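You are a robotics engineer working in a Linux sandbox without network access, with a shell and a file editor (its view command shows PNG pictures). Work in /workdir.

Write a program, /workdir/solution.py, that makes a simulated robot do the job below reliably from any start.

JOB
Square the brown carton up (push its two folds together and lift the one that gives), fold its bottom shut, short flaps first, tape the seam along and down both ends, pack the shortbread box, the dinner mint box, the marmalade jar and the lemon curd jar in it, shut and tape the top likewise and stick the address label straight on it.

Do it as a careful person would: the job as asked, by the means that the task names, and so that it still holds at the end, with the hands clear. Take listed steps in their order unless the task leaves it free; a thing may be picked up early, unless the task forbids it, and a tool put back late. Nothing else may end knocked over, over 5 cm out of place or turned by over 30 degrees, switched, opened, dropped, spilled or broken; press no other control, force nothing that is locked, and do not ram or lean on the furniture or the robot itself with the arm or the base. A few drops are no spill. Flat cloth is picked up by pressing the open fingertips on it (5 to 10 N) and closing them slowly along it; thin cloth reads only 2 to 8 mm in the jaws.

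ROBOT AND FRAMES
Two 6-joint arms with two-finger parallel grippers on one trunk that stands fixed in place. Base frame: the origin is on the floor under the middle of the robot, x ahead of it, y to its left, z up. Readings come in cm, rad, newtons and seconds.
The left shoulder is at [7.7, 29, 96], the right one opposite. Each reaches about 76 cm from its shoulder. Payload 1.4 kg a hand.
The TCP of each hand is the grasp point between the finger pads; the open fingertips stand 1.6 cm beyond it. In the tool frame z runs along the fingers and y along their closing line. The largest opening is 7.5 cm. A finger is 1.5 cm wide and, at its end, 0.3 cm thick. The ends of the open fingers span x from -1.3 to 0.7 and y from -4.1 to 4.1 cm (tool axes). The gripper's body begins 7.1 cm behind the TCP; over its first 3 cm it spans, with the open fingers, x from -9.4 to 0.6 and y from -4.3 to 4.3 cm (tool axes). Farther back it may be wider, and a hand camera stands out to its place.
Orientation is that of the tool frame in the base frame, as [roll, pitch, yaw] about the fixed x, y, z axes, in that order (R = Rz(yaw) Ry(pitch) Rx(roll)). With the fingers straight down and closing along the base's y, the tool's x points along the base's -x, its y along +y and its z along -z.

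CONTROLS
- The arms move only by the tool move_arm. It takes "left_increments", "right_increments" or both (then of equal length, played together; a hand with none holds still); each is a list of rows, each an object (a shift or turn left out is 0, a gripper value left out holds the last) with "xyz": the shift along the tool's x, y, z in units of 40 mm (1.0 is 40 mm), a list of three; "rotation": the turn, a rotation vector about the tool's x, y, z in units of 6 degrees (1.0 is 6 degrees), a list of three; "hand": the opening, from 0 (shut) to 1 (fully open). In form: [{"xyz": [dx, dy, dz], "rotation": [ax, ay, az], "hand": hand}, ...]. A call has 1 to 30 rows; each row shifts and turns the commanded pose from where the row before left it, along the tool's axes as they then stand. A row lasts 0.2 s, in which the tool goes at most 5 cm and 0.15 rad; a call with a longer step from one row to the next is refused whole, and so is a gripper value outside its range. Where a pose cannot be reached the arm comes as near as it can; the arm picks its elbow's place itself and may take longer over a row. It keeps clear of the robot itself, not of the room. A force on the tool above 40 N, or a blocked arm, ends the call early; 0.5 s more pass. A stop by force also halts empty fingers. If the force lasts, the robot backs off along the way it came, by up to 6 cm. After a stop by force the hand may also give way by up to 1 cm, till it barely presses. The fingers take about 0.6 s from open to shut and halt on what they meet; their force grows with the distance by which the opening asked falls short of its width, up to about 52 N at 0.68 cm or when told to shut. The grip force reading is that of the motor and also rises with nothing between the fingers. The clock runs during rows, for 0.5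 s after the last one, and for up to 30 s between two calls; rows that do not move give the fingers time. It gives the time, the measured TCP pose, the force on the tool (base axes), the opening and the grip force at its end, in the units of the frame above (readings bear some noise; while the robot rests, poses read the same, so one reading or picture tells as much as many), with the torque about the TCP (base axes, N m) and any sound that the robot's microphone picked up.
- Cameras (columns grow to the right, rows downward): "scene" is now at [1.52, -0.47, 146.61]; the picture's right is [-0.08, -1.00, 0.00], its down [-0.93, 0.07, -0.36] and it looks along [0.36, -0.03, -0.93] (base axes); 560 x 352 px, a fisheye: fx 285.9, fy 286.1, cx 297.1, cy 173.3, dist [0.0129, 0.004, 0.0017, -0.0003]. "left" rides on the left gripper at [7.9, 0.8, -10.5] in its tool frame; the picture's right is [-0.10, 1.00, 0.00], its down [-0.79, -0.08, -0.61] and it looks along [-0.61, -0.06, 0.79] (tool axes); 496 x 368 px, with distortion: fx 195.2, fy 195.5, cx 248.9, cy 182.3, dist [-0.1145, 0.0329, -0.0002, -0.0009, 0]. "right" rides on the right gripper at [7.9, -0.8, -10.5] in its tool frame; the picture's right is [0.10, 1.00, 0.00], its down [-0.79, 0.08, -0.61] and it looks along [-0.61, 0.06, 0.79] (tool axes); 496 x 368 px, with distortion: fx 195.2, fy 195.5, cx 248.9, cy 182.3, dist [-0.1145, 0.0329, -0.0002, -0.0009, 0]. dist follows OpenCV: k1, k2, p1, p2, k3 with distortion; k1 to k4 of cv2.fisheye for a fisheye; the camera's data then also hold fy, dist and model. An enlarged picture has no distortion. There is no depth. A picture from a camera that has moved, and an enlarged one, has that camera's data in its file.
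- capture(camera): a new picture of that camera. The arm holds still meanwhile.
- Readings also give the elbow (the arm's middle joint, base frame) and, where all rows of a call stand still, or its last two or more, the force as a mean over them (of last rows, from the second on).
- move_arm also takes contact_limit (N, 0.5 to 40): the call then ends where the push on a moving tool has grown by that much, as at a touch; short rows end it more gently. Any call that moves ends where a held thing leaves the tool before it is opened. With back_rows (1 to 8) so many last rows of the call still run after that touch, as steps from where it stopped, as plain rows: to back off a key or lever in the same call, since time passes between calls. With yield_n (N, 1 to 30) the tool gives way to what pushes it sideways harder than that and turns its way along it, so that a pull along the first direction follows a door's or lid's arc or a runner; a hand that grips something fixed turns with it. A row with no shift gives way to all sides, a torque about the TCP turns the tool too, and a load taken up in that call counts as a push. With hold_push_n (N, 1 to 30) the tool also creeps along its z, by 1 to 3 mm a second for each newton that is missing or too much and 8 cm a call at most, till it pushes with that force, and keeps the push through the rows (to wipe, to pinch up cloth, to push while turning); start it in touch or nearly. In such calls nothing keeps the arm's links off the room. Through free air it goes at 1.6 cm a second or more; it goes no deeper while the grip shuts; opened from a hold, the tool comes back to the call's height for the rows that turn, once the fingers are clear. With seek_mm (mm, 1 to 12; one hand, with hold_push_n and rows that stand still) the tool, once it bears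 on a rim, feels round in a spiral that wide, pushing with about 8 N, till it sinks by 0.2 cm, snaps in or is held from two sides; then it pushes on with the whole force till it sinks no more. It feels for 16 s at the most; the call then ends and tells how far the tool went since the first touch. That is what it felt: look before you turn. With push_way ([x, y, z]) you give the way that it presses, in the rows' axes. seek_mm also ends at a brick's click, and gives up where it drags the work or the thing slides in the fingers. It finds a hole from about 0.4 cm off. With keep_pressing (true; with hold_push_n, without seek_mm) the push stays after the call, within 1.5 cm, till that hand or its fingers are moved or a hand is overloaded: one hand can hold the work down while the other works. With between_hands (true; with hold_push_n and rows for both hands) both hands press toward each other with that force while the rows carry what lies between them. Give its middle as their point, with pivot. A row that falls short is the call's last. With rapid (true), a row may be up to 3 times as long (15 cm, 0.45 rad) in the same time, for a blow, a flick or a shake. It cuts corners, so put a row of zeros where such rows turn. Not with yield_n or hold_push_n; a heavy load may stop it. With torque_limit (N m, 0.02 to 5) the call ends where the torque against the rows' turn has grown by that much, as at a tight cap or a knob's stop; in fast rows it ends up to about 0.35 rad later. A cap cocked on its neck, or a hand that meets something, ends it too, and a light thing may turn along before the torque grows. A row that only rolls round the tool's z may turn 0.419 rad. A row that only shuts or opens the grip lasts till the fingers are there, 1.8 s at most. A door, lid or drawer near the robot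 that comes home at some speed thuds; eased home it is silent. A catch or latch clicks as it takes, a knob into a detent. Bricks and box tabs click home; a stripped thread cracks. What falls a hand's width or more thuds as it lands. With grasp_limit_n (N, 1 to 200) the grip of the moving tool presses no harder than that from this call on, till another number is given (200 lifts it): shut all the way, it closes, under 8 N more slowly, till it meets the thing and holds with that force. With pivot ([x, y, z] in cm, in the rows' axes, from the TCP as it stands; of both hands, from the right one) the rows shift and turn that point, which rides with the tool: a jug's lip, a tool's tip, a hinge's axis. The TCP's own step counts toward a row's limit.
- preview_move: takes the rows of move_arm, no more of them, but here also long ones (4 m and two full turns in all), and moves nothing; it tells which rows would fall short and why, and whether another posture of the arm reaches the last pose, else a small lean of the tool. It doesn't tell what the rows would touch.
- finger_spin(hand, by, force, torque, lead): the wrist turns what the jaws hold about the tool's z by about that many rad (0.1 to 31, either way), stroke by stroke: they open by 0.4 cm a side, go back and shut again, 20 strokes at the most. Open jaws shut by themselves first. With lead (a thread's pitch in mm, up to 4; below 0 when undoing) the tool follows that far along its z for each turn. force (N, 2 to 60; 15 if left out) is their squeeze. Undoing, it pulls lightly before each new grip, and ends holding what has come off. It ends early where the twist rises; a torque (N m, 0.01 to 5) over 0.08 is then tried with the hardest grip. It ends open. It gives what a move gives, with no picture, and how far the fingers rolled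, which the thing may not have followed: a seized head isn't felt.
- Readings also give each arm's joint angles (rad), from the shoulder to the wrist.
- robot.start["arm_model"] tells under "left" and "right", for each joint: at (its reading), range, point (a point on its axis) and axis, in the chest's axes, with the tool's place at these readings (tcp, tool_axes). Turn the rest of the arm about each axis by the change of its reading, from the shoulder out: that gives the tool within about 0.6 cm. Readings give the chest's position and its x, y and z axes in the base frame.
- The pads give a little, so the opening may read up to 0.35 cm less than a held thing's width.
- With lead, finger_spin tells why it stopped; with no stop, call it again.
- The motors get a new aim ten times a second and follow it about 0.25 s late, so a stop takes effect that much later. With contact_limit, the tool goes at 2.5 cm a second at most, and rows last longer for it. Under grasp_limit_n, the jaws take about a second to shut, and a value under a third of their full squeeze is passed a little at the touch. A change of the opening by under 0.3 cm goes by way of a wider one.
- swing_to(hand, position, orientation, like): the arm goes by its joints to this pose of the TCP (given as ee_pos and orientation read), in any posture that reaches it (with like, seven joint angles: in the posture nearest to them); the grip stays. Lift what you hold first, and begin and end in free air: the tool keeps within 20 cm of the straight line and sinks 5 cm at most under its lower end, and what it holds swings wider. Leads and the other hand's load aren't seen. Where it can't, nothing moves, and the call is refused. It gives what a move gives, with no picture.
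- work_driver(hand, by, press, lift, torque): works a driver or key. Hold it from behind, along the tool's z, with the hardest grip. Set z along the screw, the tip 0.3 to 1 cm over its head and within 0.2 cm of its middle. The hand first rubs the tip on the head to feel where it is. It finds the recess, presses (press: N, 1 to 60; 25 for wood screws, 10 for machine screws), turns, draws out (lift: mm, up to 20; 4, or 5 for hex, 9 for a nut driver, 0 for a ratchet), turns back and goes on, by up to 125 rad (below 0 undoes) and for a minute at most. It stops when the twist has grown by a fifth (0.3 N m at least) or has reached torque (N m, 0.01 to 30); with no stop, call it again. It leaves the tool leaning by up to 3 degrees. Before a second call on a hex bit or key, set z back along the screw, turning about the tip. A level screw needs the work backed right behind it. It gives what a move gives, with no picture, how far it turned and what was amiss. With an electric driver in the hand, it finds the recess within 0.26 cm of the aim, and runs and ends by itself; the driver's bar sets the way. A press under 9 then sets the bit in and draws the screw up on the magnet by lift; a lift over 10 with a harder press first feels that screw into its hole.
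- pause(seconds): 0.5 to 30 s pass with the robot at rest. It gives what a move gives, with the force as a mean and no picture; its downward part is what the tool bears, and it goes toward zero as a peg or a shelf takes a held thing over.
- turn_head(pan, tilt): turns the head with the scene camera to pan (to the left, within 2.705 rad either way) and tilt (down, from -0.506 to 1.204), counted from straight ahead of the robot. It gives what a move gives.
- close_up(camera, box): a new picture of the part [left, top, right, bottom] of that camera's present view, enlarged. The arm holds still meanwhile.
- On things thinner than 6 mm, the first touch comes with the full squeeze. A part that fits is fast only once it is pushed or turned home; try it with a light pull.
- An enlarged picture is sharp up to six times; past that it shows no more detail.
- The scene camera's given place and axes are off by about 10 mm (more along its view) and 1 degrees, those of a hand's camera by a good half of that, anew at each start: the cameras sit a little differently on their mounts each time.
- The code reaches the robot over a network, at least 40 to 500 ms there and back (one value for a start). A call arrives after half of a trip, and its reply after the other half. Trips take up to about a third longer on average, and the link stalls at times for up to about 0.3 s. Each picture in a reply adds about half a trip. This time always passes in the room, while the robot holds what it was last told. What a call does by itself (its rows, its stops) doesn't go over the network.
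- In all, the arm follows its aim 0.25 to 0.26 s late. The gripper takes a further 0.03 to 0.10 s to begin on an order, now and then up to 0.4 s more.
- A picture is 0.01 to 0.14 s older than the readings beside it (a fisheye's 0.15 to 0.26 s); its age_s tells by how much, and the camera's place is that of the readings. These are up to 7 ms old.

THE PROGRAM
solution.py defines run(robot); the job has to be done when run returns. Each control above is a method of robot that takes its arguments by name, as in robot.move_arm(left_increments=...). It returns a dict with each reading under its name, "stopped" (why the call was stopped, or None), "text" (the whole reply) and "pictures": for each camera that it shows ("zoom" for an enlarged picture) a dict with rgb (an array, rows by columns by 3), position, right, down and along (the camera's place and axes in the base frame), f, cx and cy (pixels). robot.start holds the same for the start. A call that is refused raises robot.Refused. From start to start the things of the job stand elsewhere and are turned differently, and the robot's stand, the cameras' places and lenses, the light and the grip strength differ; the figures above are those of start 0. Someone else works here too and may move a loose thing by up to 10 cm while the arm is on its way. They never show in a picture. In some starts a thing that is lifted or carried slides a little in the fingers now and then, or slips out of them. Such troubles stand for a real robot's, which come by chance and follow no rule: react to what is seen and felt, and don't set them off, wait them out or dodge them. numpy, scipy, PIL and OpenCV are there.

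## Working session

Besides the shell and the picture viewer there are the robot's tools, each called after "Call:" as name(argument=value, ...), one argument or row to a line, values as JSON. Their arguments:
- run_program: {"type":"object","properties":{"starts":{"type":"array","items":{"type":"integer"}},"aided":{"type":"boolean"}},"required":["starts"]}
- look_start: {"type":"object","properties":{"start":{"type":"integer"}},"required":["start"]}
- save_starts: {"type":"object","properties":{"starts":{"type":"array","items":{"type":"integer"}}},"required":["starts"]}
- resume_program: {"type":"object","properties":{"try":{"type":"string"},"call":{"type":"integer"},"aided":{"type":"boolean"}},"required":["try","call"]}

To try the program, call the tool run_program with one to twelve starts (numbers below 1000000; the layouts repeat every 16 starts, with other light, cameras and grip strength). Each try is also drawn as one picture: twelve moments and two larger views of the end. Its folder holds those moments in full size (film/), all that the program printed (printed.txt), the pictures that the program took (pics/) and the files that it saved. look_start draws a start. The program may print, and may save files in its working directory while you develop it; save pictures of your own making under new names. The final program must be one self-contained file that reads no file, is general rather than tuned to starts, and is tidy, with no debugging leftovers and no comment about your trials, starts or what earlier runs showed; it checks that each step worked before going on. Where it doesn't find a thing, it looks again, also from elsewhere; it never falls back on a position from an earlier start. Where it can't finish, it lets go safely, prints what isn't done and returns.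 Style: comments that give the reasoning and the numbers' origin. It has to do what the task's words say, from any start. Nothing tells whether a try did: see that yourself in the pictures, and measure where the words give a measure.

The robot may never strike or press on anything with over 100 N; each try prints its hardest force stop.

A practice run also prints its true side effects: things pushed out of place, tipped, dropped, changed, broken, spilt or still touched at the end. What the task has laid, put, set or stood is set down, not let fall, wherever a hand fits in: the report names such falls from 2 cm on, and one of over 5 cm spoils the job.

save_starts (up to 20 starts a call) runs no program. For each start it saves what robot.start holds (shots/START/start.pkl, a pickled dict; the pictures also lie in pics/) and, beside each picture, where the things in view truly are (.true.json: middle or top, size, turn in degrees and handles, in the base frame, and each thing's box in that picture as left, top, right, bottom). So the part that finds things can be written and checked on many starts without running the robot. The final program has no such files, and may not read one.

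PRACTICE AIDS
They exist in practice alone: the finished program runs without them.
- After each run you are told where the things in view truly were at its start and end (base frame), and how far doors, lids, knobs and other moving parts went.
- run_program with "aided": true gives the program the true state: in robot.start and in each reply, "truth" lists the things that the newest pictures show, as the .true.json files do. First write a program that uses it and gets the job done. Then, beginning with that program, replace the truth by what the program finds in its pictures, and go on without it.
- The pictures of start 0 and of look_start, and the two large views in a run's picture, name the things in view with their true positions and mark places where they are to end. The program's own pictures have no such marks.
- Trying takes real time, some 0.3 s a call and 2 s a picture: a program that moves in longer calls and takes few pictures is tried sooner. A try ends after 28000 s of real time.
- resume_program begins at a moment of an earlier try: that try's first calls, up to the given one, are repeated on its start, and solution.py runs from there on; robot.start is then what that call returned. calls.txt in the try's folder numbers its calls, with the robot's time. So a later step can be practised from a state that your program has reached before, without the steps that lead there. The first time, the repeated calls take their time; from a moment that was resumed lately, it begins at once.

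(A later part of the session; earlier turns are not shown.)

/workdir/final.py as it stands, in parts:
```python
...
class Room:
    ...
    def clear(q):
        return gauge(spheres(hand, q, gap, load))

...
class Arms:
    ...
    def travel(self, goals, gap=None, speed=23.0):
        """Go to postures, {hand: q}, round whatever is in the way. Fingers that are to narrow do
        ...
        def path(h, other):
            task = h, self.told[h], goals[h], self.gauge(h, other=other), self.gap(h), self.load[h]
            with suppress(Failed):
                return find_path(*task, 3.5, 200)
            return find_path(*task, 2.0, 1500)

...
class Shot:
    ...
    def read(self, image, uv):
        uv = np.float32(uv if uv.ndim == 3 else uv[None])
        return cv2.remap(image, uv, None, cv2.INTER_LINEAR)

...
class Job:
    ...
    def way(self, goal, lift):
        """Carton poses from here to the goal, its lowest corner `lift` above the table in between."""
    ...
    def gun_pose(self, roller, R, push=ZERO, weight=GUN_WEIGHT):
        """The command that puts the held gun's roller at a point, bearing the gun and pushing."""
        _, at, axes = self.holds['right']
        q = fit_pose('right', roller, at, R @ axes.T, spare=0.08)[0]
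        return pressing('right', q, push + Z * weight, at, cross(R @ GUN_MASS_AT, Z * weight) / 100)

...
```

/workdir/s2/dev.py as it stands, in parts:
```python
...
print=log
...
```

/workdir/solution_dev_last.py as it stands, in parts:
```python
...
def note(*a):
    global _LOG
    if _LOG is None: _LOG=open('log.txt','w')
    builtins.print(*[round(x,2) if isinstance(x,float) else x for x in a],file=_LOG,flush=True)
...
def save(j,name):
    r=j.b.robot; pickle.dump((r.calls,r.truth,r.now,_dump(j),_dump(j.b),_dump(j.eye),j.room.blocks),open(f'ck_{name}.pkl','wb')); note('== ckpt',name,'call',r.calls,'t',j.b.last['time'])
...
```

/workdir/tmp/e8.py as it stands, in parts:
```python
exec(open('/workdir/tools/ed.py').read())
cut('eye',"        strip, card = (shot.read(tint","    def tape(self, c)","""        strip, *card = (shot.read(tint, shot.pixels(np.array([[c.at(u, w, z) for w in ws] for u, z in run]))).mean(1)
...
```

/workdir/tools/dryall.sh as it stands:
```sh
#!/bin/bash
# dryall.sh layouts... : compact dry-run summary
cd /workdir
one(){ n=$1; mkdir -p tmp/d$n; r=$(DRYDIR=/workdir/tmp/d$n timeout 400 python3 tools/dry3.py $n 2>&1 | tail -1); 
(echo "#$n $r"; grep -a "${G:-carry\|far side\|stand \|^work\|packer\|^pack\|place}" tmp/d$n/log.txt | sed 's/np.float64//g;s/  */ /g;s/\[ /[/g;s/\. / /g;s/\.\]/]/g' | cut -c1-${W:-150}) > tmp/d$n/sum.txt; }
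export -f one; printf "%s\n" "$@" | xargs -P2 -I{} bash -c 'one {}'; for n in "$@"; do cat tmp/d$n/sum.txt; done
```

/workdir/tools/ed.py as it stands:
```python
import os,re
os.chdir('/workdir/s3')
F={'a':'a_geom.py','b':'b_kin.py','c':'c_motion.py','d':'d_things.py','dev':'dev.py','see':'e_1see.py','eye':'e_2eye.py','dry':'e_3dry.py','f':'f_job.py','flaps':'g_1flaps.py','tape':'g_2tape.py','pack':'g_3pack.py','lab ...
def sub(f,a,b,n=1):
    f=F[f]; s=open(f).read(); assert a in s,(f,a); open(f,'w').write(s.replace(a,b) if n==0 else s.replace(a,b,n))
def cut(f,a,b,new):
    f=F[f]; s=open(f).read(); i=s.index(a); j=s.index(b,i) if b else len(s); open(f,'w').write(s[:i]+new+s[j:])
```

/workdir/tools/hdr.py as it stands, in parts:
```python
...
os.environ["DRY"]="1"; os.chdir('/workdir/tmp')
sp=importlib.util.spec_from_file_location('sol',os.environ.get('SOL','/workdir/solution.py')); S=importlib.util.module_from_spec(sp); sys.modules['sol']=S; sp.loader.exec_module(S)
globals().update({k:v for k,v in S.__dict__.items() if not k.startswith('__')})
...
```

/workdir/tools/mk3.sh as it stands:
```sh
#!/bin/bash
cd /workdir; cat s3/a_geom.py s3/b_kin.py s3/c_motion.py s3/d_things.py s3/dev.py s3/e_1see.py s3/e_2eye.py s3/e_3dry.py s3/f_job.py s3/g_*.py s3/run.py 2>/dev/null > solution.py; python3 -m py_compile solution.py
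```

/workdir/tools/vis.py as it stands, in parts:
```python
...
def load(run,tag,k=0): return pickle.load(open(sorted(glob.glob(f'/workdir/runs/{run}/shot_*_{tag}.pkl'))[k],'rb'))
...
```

View /workdir/tmp/v.png

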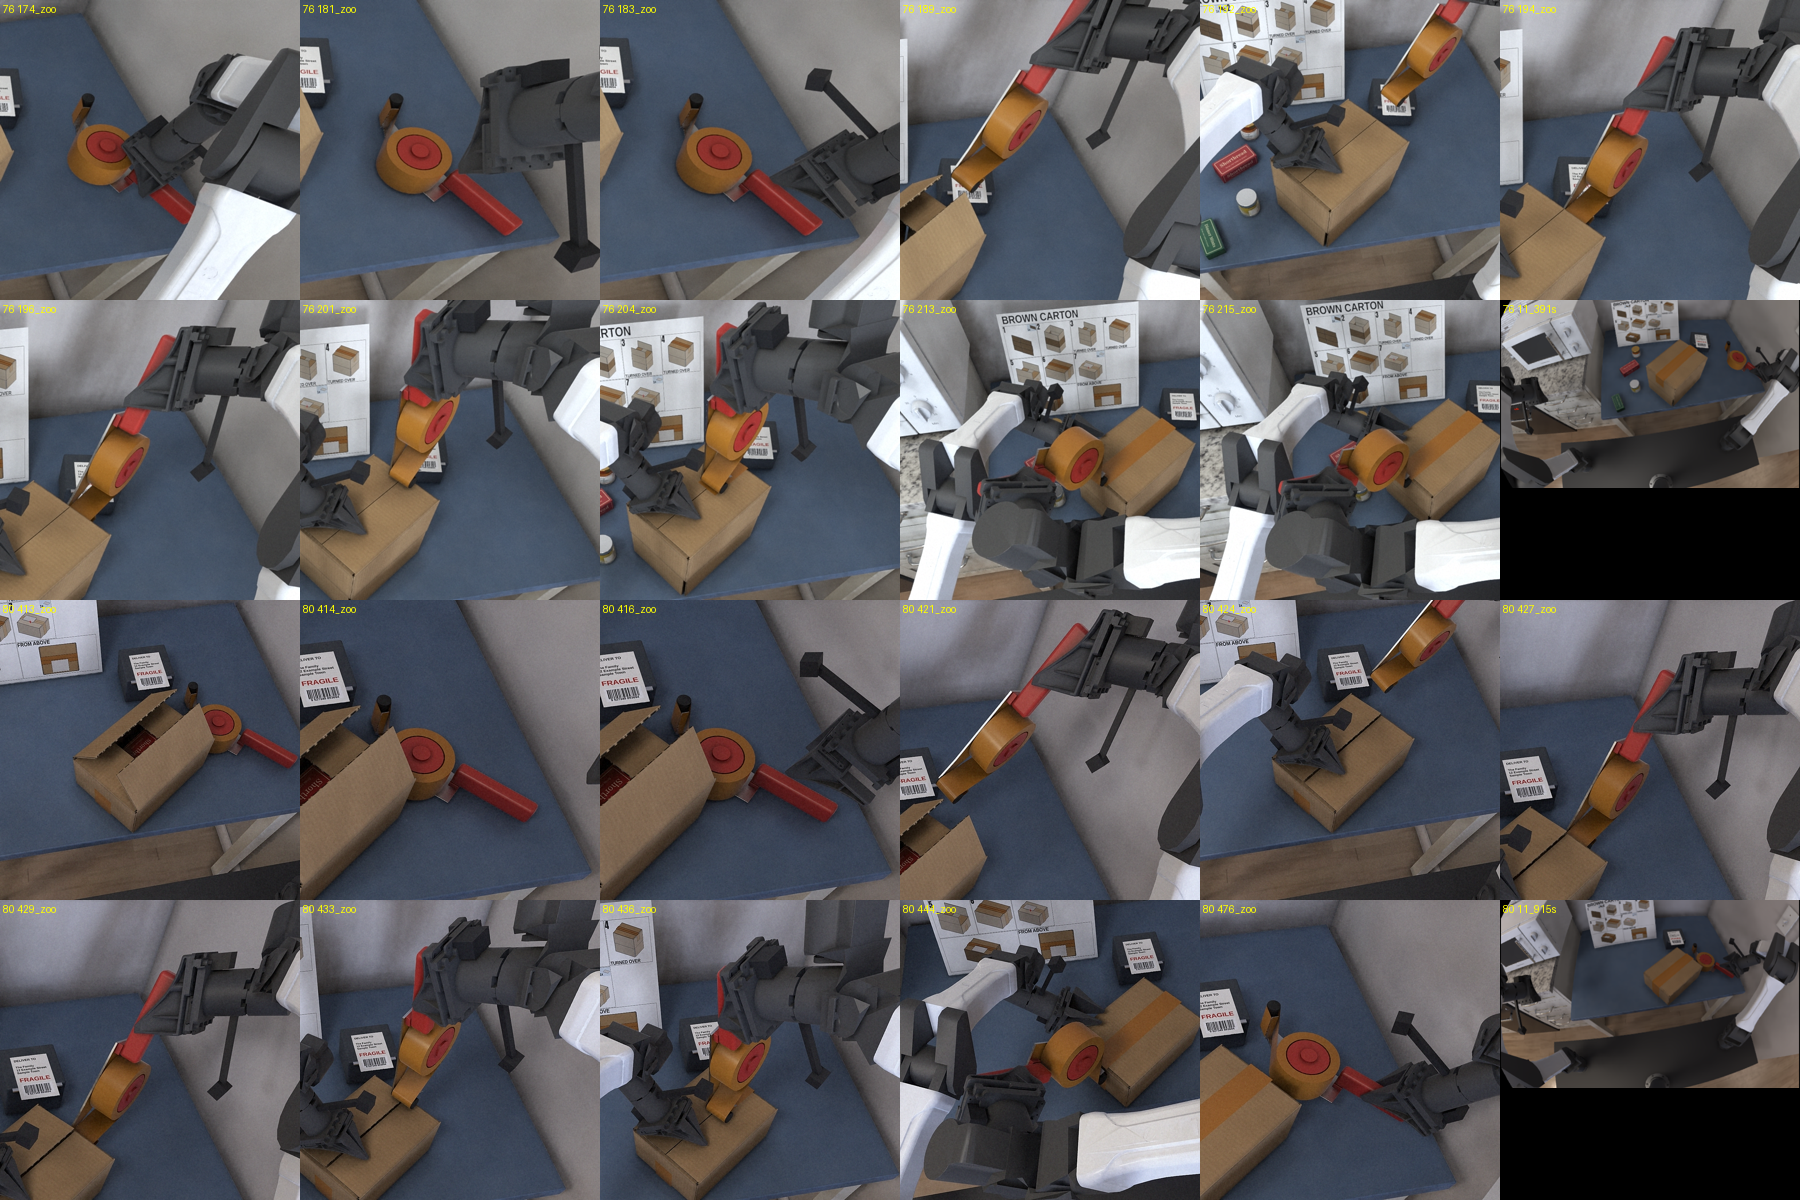

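```bash
cd /workdir; grep -n "    def rest\b\|    def rest(" -A16 final.py; grep -n "    def back_off" -A20 final.py; grep -n "    def travel" -A42 final.py; grep -n "    def lay_gun" -A26 final.py; grep -n "    def move(" -A48 final.py; grep -n "    def swing" -A18 final.py
```

```text
1195:    def rest(self, hands=SIDE):
1196-        """Hands up and to the sides, out of the head camera's view of the work."""
1197-        goals = {h: reach(h, V(30, 42 * SIDE[h], 102), camera_out(X, 35)) for h in hands if h not in self.holds}
1198-        goals = {h: q for h, q in goals.items() if norm(q - self.b.told[h]) > 0.2}
1199-        if goals:
1200-            self.b.travel(goals, 0)
1201-
1202-    def back_off(self):
1203-        """Draw the hands that are down at the work back along their fingers and up."""
1204-        b = self.b
1205-        for hand in sorted(SIDE, key=lambda h: -b.point(h)[2]):
1206-            if b.gauge(hand)(spheres(hand, b.joints(hand), b.gap(hand), b.load[hand])).min() < 4:
1207-                for way in (unit(Z - b.pose(hand)[1][:, 2]), Z, -b.pose(hand)[1][:, 2]):
1208-                    with suppress(Failed):
1209-                        b.shift({hand: way * 7}, speed=10)
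1210-                        break
1211-
1202:    def back_off(self):
1203-        """Draw the hands that are down at the work back along their fingers and up."""
1204-        b = self.b
1205-        for hand in sorted(SIDE, key=lambda h: -b.point(h)[2]):
1206-            if b.gauge(hand)(spheres(hand, b.joints(hand), b.gap(hand), b.load[hand])).min() < 4:
1207-                for way in (unit(Z - b.pose(hand)[1][:, 2]), Z, -b.pose(hand)[1][:, 2]):
1208-                    with suppress(Failed):
1209-                        b.shift({hand: way * 7}, speed=10)
1210-                        break
1211-
1212-    def let_go(self):
1213-        """After a mishap: put back what the hands still carry, and get them clear."""
1214-        for tries_left in (2, 1, 0):
1215-            # Fingers that have lost their hold take a second or two to shut.
1216-            self.b.last = self.b.robot.pause(seconds=2.5)
1217-            try:
1218-                for hand in [h for h in self.holds if self.b.gap(h) < 1]:
1219-                    self.release(hand, 0)
1220-                self.back_off()
1221-                self.rest()
1222-                for hand, (name, *_) in list(self.holds.items()):
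406:    def travel(self, goals, gap=None, speed=23.0):
407-        """Go to postures, {hand: q}, round whatever is in the way. Fingers that are to narrow do
408-        so at the start; those that are to widen do so at the end."""
409-        def path(h, other):
410-            task = h, self.told[h], goals[h], self.gauge(h, other=other), self.gap(h), self.load[h]
411-            with suppress(Failed):
412-                return find_path(*task, 3.5, 200)
413-            return find_path(*task, 2.0, 1500)
414-
415-        def go(ways):
416-            if gap is None:
417-                self.move(ways, None, speed)
418-            else:
419-                last = gap if isinstance(gap, dict) else dict.fromkeys(ways, gap)
420-                narrow = {h: min(last[h], self.gap(h)) for h in ways}
421-                self.move(ways, {0: narrow, max(len(w) for w in ways.values()): last}, speed,
422-                          rest=1 + 2 * any(last[h] > narrow[h] + 0.5 for h in ways))
423-            for h in self.adrift & set(ways):
424-                self.anchor(h)
425-
426-        if len(goals) == 2:
427-            ways = {h: path(h, goals[OTHER[h]]) for h in goals}
428-            if self.apart(ways):
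429-                return go(ways)
430-        # One at a time, first the hand whose goal is further from the other arm.
431-        for h in sorted(goals, key=lambda h: -self.gauge(h, ignore=tuple(self.room.blocks)[1:])(
432-                spheres(h, goals[h], self.gap(h))).min()):
433-            go({h: path(h, None)})
434-
435-    def apart(self, ways):
436-        """Whether the arms stay 3.5 cm apart when both ways are played in step."""
437-        for k in np.arange(0, max(len(w) for w in ways.values()), 0.1):
438-            a, b = (spheres(h, w[0] + (w[1] - w[0]) * (k % 1), self.gap(h), self.load[h]) for h in ways
439-                    for w in [([self.told[h]] + ways[h] + ways[h][-1:] * 99)[int(k):]])
440-            if (norm(a[:, None, :3] - b[:, :3], axis=2) - a[:, 3:] - b[:, 3]).min() < 3.5:
441-                return False
442-        return True
443-
444-
445-def reach(hand, p, R, at=ZERO):
446-    """Joints for a pose of a tool point, leaning the tool where a joint would hit its limit."""
447-    q, short = fit_pose(hand, p + R @ (TIP - at), TIP, R, spare=0.05)
448-    if short > 0.3:
1735:    def lay_gun(self, roller, R):
1736-        b = self.b
1737-        b.travel({'right': self.gun_pose(roller + Z * 5, R)})
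1738-        self.see_held_gun()
1739-        for _ in range(3):
1740-            # Under this load the arm comes to rest up to 2 cm off, which is made up for.
1741-            b.move({'right': [self.gun_pose(roller + Z * 5, R)]}, speed=8)
1742-            aim = roller + np.clip(roller - self.held('right')[0], -2, 2) * (1, 1, 0)
1743-            # A stop here means that the table has taken it over.
1744-            with suppress(Stopped):
1745-                b.move({'right': [self.gun_pose(aim + Z * z, R) for z in (4, 1.5, 0)]
1746-                        + [self.gun_pose(aim - Z * 0.3, R, weight=0)]}, speed=5)
1747-            if self.held('right')[0][2] < roller[2] + 2.2:
1748-                break
1749-            # The roller has landed on something: try again further back.
1750-            roller = roller - R[:, 0] * 2.5
1751-        self.poses['gun'] = roller, R
1752-        self.release('right', 6)
1753-        b.shift({'right': Z * 9})
1754-        self.rest(['right'])
1755-
1756-    def see_held_gun(self):
1757-        found = self.eye.held_gun(*self.held('right'))
1758-        if found[0] > 0.6:
1759-            self.hold('right', 'gun', *found[1:])
1760-
1761-    def gun_stand(self):
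336:    def move(self, ways, gaps=None, speed=15.0, rest=0, **options):
337-        """Play joint way points, {hand: [q, ...]}, with the hands in step, at a speed in cm/s.
338-        `gaps` gives finger openings in cm, {way point: opening}, each set as the hands leave for
339-        that way point (or after the last). `rest` rows at the end let things settle."""
340-        poses = {h: [tool_pose(h, self.told[h])] for h in ways}
341-        here = {h: self.told[h] for h in ways}
342-        first_row = [0]
343-        step, turn = min(4.6, speed / 5), min(0.14, max(0.04, speed / 110))
344-        for k in range(max(len(w) for w in ways.values())):
345-            there = {h: w[min(k, len(w) - 1)] for h, w in ways.items()}
346-            n = 1
347-            while True:
348-                leg = {h: [tool_pose(h, here[h] + (there[h] - here[h]) * i / n) for i in range(n + 1)] for h in ways}
349-                worst = max(max(norm(b[0] - a[0]) / step, norm(rvec(a[1].T @ b[1])) / turn)
350-                            for v in leg.values() for a, b in zip(v, v[1:]))
351-                if worst <= 1:
352-                    break
353-                n = max(n + 1, int(n * worst))
354-            for h in ways:
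355-                poses[h] += leg[h][1:]
356-            here = there
357-            first_row.append(first_row[-1] + n)
358-        rows = {h: as_rows(v + v[-1:] * rest) for h, v in poses.items()}
359-        for h in rows:
360-            for k, gap in (gaps or {}).items():
361-                rows[h][first_row[k]]['hand'] = min(1.0, (gap[h] if isinstance(gap, dict) else gap) / 7.5)
362-        for i in range(0, len(rows[h]), 30):
363-            self.last = self.robot.move_arm(**{h + '_increments': r[i:i + 30] for h, r in rows.items()}, **options)
364-            if self.last['stopped'] or falls_short(self.last):
365-                # After a stop the robot aims both arms at where they stand.
366-                for h in SIDE if self.last['stopped'] else ways:
367-                    self.told[h] = self.joints(h)
368-                    self.adrift.add(h)
369-                raise Stopped(self.last['stopped'] or 'a pose is out of reach')
370-        self.told.update(here)
371-
372-    def allowed(self, hand, way):
373-        """Whether the robot, which keeps its arms apart by its own measure, would go through these postures."""
374-        rows = as_rows([tool_pose(hand, q) for q in [self.told[hand]] + way])
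375-        reply = self.robot.preview_move(**{hand + '_increments': rows})
376-        return not falls_short(reply)
377-
378-    def anchor(self, hand):
379-        """Rows are relative, so in free air after a stop the hand is told its pose outright."""
380-        p, R = tool_pose(hand, self.told[hand])
381-        angles = [math.atan2(R[2, 1], R[2, 2]), -math.asin(R[2, 0]), math.atan2(R[1, 0], R[0, 0])]
382-        with suppress(self.robot.Refused):
383-            self.last = self.robot.swing_to(hand=hand, position=(p - self.bias[hand]).tolist(), orientation=angles,
384-                                            like=np.insert(self.told[hand], 2, 0).tolist())
```

```bash
cd /workdir && python3 - <<'E'
from PIL import Image, ImageDraw
import glob, json, numpy as np, os
W=280
S=(77,78,79,81,82,83,85)
im=Image.new('RGB',(W*7,W*3+210*2))
for k,s in enumerate(S):
    d0=f'runs/084_start{s}/pics/'
    got=[]
    for f in sorted(glob.glob(d0+'*_right.json')):
        d=json.load(open(f))
        if d['along'][1]>0.8 and d['position'][2]>92 and d['position'][1]<-20: got.append(int(os.path.basename(f)[:3]))
    zs=[int(os.path.basename(f)[:3]) for f in sorted(glob.glob(d0+'*_zoom.png'))]
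    print(s,got)
    for j,z in enumerate((max(z for z in zs if z<got[0]),max(z for z in zs if z<got[-1]),zs[-2])):
        a=Image.open(d0+f'{z:03d}_zoom.png').convert('RGB').resize((W,W),Image.LANCZOS)
        ImageDraw.Draw(a).text((3,3),f'{s} {z}',fill='yellow'); im.paste(a,(k*W,j*W))
    for j,g in enumerate((got[0],got[-1])):
        im.paste(Image.open(d0+f'{g:03d}_right.png').convert('RGB').rotate(180).resize((W,210),Image.LANCZOS),(k*W,3*W+210*j))
im.save('tmp/v2.png')
E
```

```text
77 [209, 428]
78 [210, 395]
79 [219, 405]
81 [287, 463]
82 [209, 401]
83 [178, 395]
85 [195, 413]
```

View /workdir/tmp/v2.png

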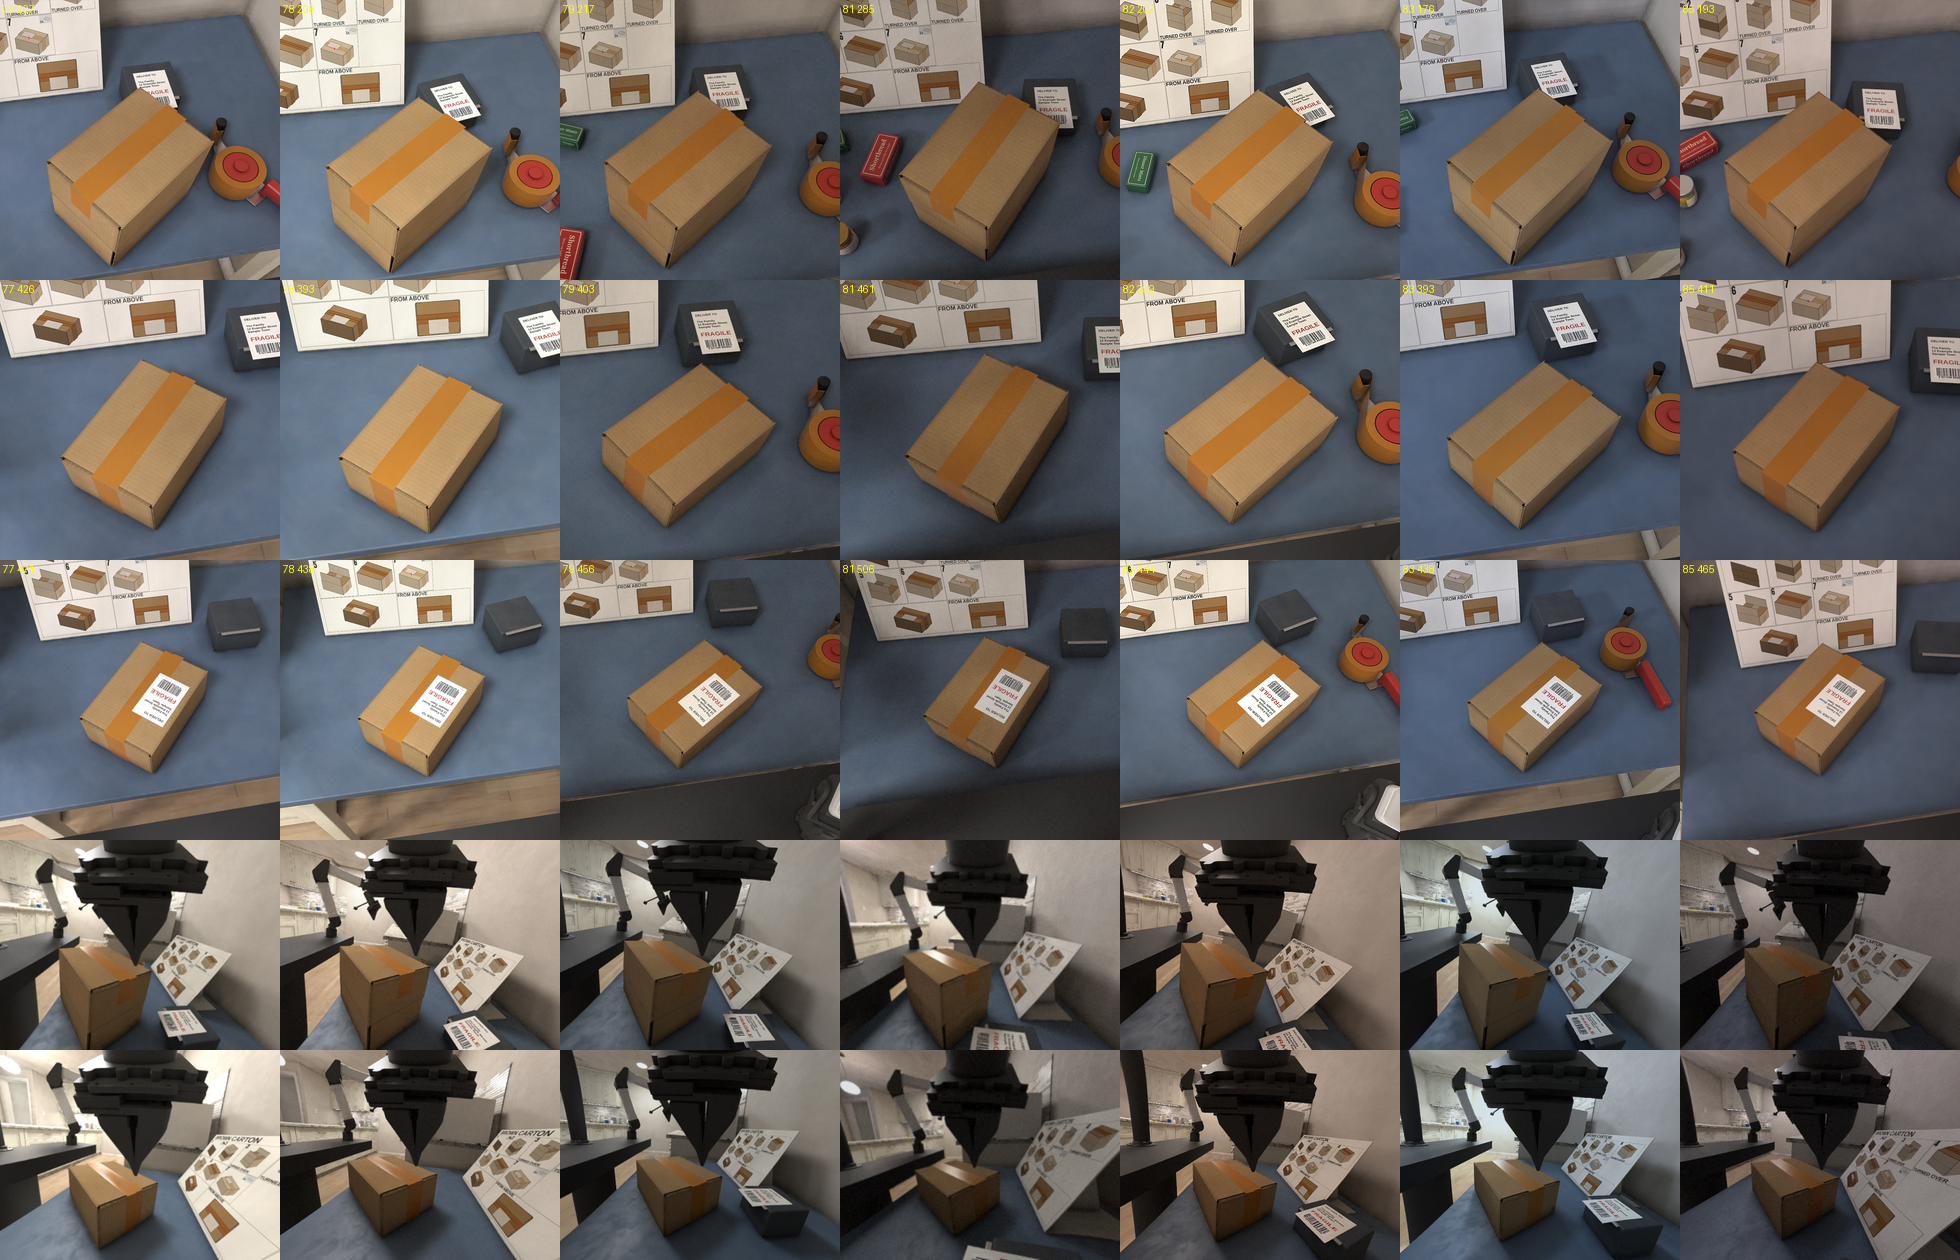

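```bash
cd /workdir && grep -H -B2 -A3 "right hand): the arm was blocked" runs/08[01]_start*/log.txt runs/07[147]_start*/log.txt | cut -c6-170 | head -50; cat tools/dryc.sh; grep -n "^LIMITS\|^LOW\|^HIGH\|^RANGE" -A2 final.py | head; 
mkdir -p tmp/dr && cp solution.py tmp/keep_solution.py && cp solution_dev_last.py solution.py && python3 - <<'E'
s=open('/workdir/solution.py').read()
a="        b.travel({'right': self.gun_pose(roller + Z * 5, R)})\n"
assert s.count(a)==1
s=s.replace(a,"        m=b.move\n        def mv(w,*x,**k):\n            note('LAY',np.round(b.told['right'],2).tolist(),[np.round(q,2).tolist() for q in w['right']]); return m(w,*x,**k)\n        b.move=mv\n"+a+"        del b.move\n")
open('/workdir/solution.py','w').write(s)
E
W=330 G='LAY' timeout 70 tools/dryc.sh 12 0 10; cp final.py solution.py; cmp solution.py tmp/keep_solution.py && echo restored
```

```text
081_start60/log.txt-roll 184 [13.6 -4.2 57. ] [13.3  0.1 -3.8]
081_start60/log.txt-roll 185 [16.6  7.  85. ] [16.6  0.4  7.1]
081_start60/log.txt:STOP 189 stopped in row 24 (right hand): the arm was blocked; the commanded pose is now t [0.0, 2.18]
081_start60/log.txt:AGAIN tape stopped in row 24 (right hand): the arm was blocked; the commanded pose is now the measured one
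081_start60/log.txt:STOP 192 stopped in row 2 (right hand): the arm was blocked; the commanded pose is now th [0.0, 2.18]
081_start60/log.txt-anchor right [-0.8 -0.1 -1.2] {'left'}
081_start60/log.txt-   gun 0.92 moved [-1.5  0.1  0.3] [4. 1. 5.] err [-0.1  0.3  0. ]
081_start60/log.txt-  laid [-0.3  0.2  0. ] [-0.3 -0.1  0.1]
#!/bin/bash
G=${G:-'^carry\|packer\|^place\|^work [0-2-]'} /workdir/tools/dryall.sh "$@" | awk '/^#/{printf "\n"} {printf "%s; ",$0}' | sed 's/place /P /g;s/shortbread box/S/g;s/dinner mint box/M/g;s/marmalade jar/J1/g;s/lemon curd jar/J2/g;s/ 7[57]\.[0-9]\]/]/g;s/ 77 \?\]/]/g;s/carry/c/g;s/ 8[27]\.[68]\]/]/g;s/ 79.3\]/]/g;s/\[7.5, 7.5\]/TT/g;s/\[7.5, 0\]/Tp/g;s/\[0, 7.5\]/pT/g;s/\[0, 0\]/pp/g;s/ 88 / /g'; echo; date
101:LOW = V(-2.583, -1.536, 0.035, -1.536, 0.035, -2.059)
102:HIGH = V(3.019, 2.059, 3.054, 1.536, 3.107, 2.059)
103-UPPER, FORE, CRANK = 26.4, math.hypot(24.5, 6), math.atan2(6, 24.5)
104-WRIST = V(-4.4, 0, -16.63)          # where the yaw and roll axes meet, in tool axes
restored
```

```bash
cd /workdir && cat tools/dryall.sh; ls -t tmp/*/log.txt tmp/log.txt 2>/dev/null | head -4; for f in $(ls -t tmp/*/log.txt 2>/dev/null | head -3); do echo $f; grep "^LAY" $f | cut -c1-330; tail -2 $f | cut -c1-200; done
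```

```text
#!/bin/bash
# dryall.sh layouts... : compact dry-run summary
cd /workdir
one(){ n=$1; mkdir -p tmp/d$n; r=$(DRYDIR=/workdir/tmp/d$n timeout 400 python3 tools/dry3.py $n 2>&1 | tail -1); 
(echo "#$n $r"; grep -a "${G:-carry\|far side\|stand \|^work\|packer\|^pack\|place}" tmp/d$n/log.txt | sed 's/np.float64//g;s/  */ /g;s/\[ /[/g;s/\. / /g;s/\.\]/]/g' | cut -c1-${W:-150}) > tmp/d$n/sum.txt; }
export -f one; printf "%s\n" "$@" | xargs -P2 -I{} bash -c 'one {}'; for n in "$@"; do cat tmp/d$n/sum.txt; done
tmp/d10/log.txt
tmp/d0/log.txt
tmp/d12/log.txt
tmp/d13/log.txt
tmp/d10/log.txt
LAY [-0.56, 0.82, 1.34, 0.98, 1.57, -0.73] [[-0.61, 0.61, 1.71, 0.82, 1.57, -1.13]]
LAY [-0.42, 0.36, 1.01, 0.61, 0.54, -0.18] [[-0.42, 0.37, 1.01, 0.61, 0.54, -0.18], [-0.53, 0.4, 1.2, 0.6, 0.72, 0.24], [-0.53, 0.41, 1.2, 0.6, 0.73, 0.25], [-0.92, 0.52, 1.92, 0.68, 1.36, 1.7], [-0.92, 0.52, 1.92, 0.68, 1.36, 1.7]]
LAY [-0.47, 0.3, 1.43, 0.28, 0.5, -0.21] [[-0.92, 0.52, 1.92, 0.68, 1.36, 1.7]]
LAY [-0.61, 0.61, 1.71, 0.82, 1.57, -1.13] [[-0.56, 0.82, 1.34, 0.98, 1.57, -0.73]]
== ckpt 14 call 267 t 690.2
DONE
tmp/d0/log.txt
LAY [-0.31, 0.83, 1.31, 0.99, 1.57, -0.48] [[-0.28, 0.84, 1.31, 1.0, 1.57, -1.01]]
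LAY [-0.38, 0.59, 0.69, 0.67, 0.55, -0.15] [[-0.38, 0.59, 0.69, 0.67, 0.56, -0.13], [-0.42, 0.6, 0.94, 0.68, 0.77, 0.38], [-0.48, 0.61, 1.27, 0.69, 1.06, 1.08], [-0.48, 0.62, 1.32, 0.7, 1.1, 1.17], [-0.5, 0.62, 1.4, 0.7, 1.17, 1.33], [-0.52, 0.64, 1.59, 0.72, 1.31, 1.71], [-0.53, 0.64, 1.62, 0.73, 1.33, 1.76], [-0.54, 0.65, 1.67
LAY [-0.37, 0.5, 1.16, 0.32, 0.54, -0.18] [[-0.37, 0.5, 1.16, 0.32, 0.54, -0.18], [-0.53, 0.64, 1.65, 0.72, 1.35, 1.79], [-0.53, 0.64, 1.65, 0.72, 1.35, 1.8], [-0.54, 0.65, 1.67, 0.73, 1.36, 1.85], [-0.54, 0.66, 1.68, 0.74, 1.37, 1.88]]
LAY [-0.28, 0.84, 1.31, 1.0, 1.57, -1.01] [[-0.31, 0.83, 1.31, 0.99, 1.57, -0.48]]
== ckpt 14 call 319 t 780.6
DONE
tmp/d12/log.txt
LAY [-0.59, 1.15, 0.72, 1.25, 1.57, -0.76] [[-0.64, 0.84, 1.3, 0.98, 1.56, -1.17]]
LAY [-0.38, 0.59, 0.69, 0.67, 0.55, -0.15] [[-0.9, 0.74, 1.53, 0.84, 1.36, 1.72]]
LAY [-0.16, 0.57, 1.06, 0.31, 0.6, -0.13] [[-0.17, 0.58, 1.06, 0.32, 0.61, -0.11], [-0.9, 0.74, 1.52, 0.81, 1.35, 1.69], [-0.9, 0.74, 1.53, 0.83, 1.36, 1.71], [-0.9, 0.74, 1.53, 0.84, 1.36, 1.72]]
LAY [-0.63, 0.86, 1.26, 1.02, 1.57, -1.16] [[-0.59, 1.17, 0.69, 1.27, 1.57, -0.75]]
== ckpt 14 call 294 t 744.6
DONE
```

```bash
cd /workdir && cp final.py final_084.py && python3 - <<'E'
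exec(open('/workdir/tools/ed.py').read())
sub('f','''        """After a mishap: put back what the hands still carry, and get them clear."""
        for tries_left in (2, 1, 0):
''','''        """After a mishap: put back what the hands still carry, and get them clear. A loaded arm may be
        stopped several times on the way."""
        for tries_left in reversed(range(10)):
''')
E
tools/mk3.sh && W=70 G='FAILED\|CRASH\|DONE' timeout 60 tools/dryc.sh 12 0; python3 tools/strip.py && cp final.py solution.py && python3 -m py_compile solution.py && diff final_084.py solution.py; grep -nE "open\(|pickle|truth|DRY|note\(|import " solution.py; python3 -c "import solution; print(callable(solution.run))"; cmp final.py solution.py && echo final
```

```text
2283 lines, longest 120 over 120: 0
1213,1214c1213,1215
<         """After a mishap: put back what the hands still carry, and get them clear."""
<         for tries_left in (2, 1, 0):
---
>         """After a mishap: put back what the hands still carry, and get them clear. A loaded arm may be
>         stopped several times on the way."""
>         for tries_left in reversed(range(10)):
8:import math
9:from contextlib import suppress
10:from itertools import product
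12:import cv2
13:import numpy as np
14:from scipy.optimize import least_squares
True
final
```

```bash
cd /workdir && sleep 15; ls -l --time-style=full-iso tmp/d12/log.txt tmp/d0/log.txt | cut -c30-; tail -qn1 tmp/d12/log.txt tmp/d0/log.txt | cut -c1-100; grep -c "CRASH\|FAILED" tmp/d12/log.txt tmp/d0/log.txt; pgrep -fc dry3.py; cmp final.py solution.py && echo final
```

```text
7 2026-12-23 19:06:07.588146347 +0000 tmp/d0/log.txt
8 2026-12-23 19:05:57.687765628 +0000 tmp/d12/log.txt
DONE
DONE
tmp/d12/log.txt:0
tmp/d0/log.txt:0
0
final
```

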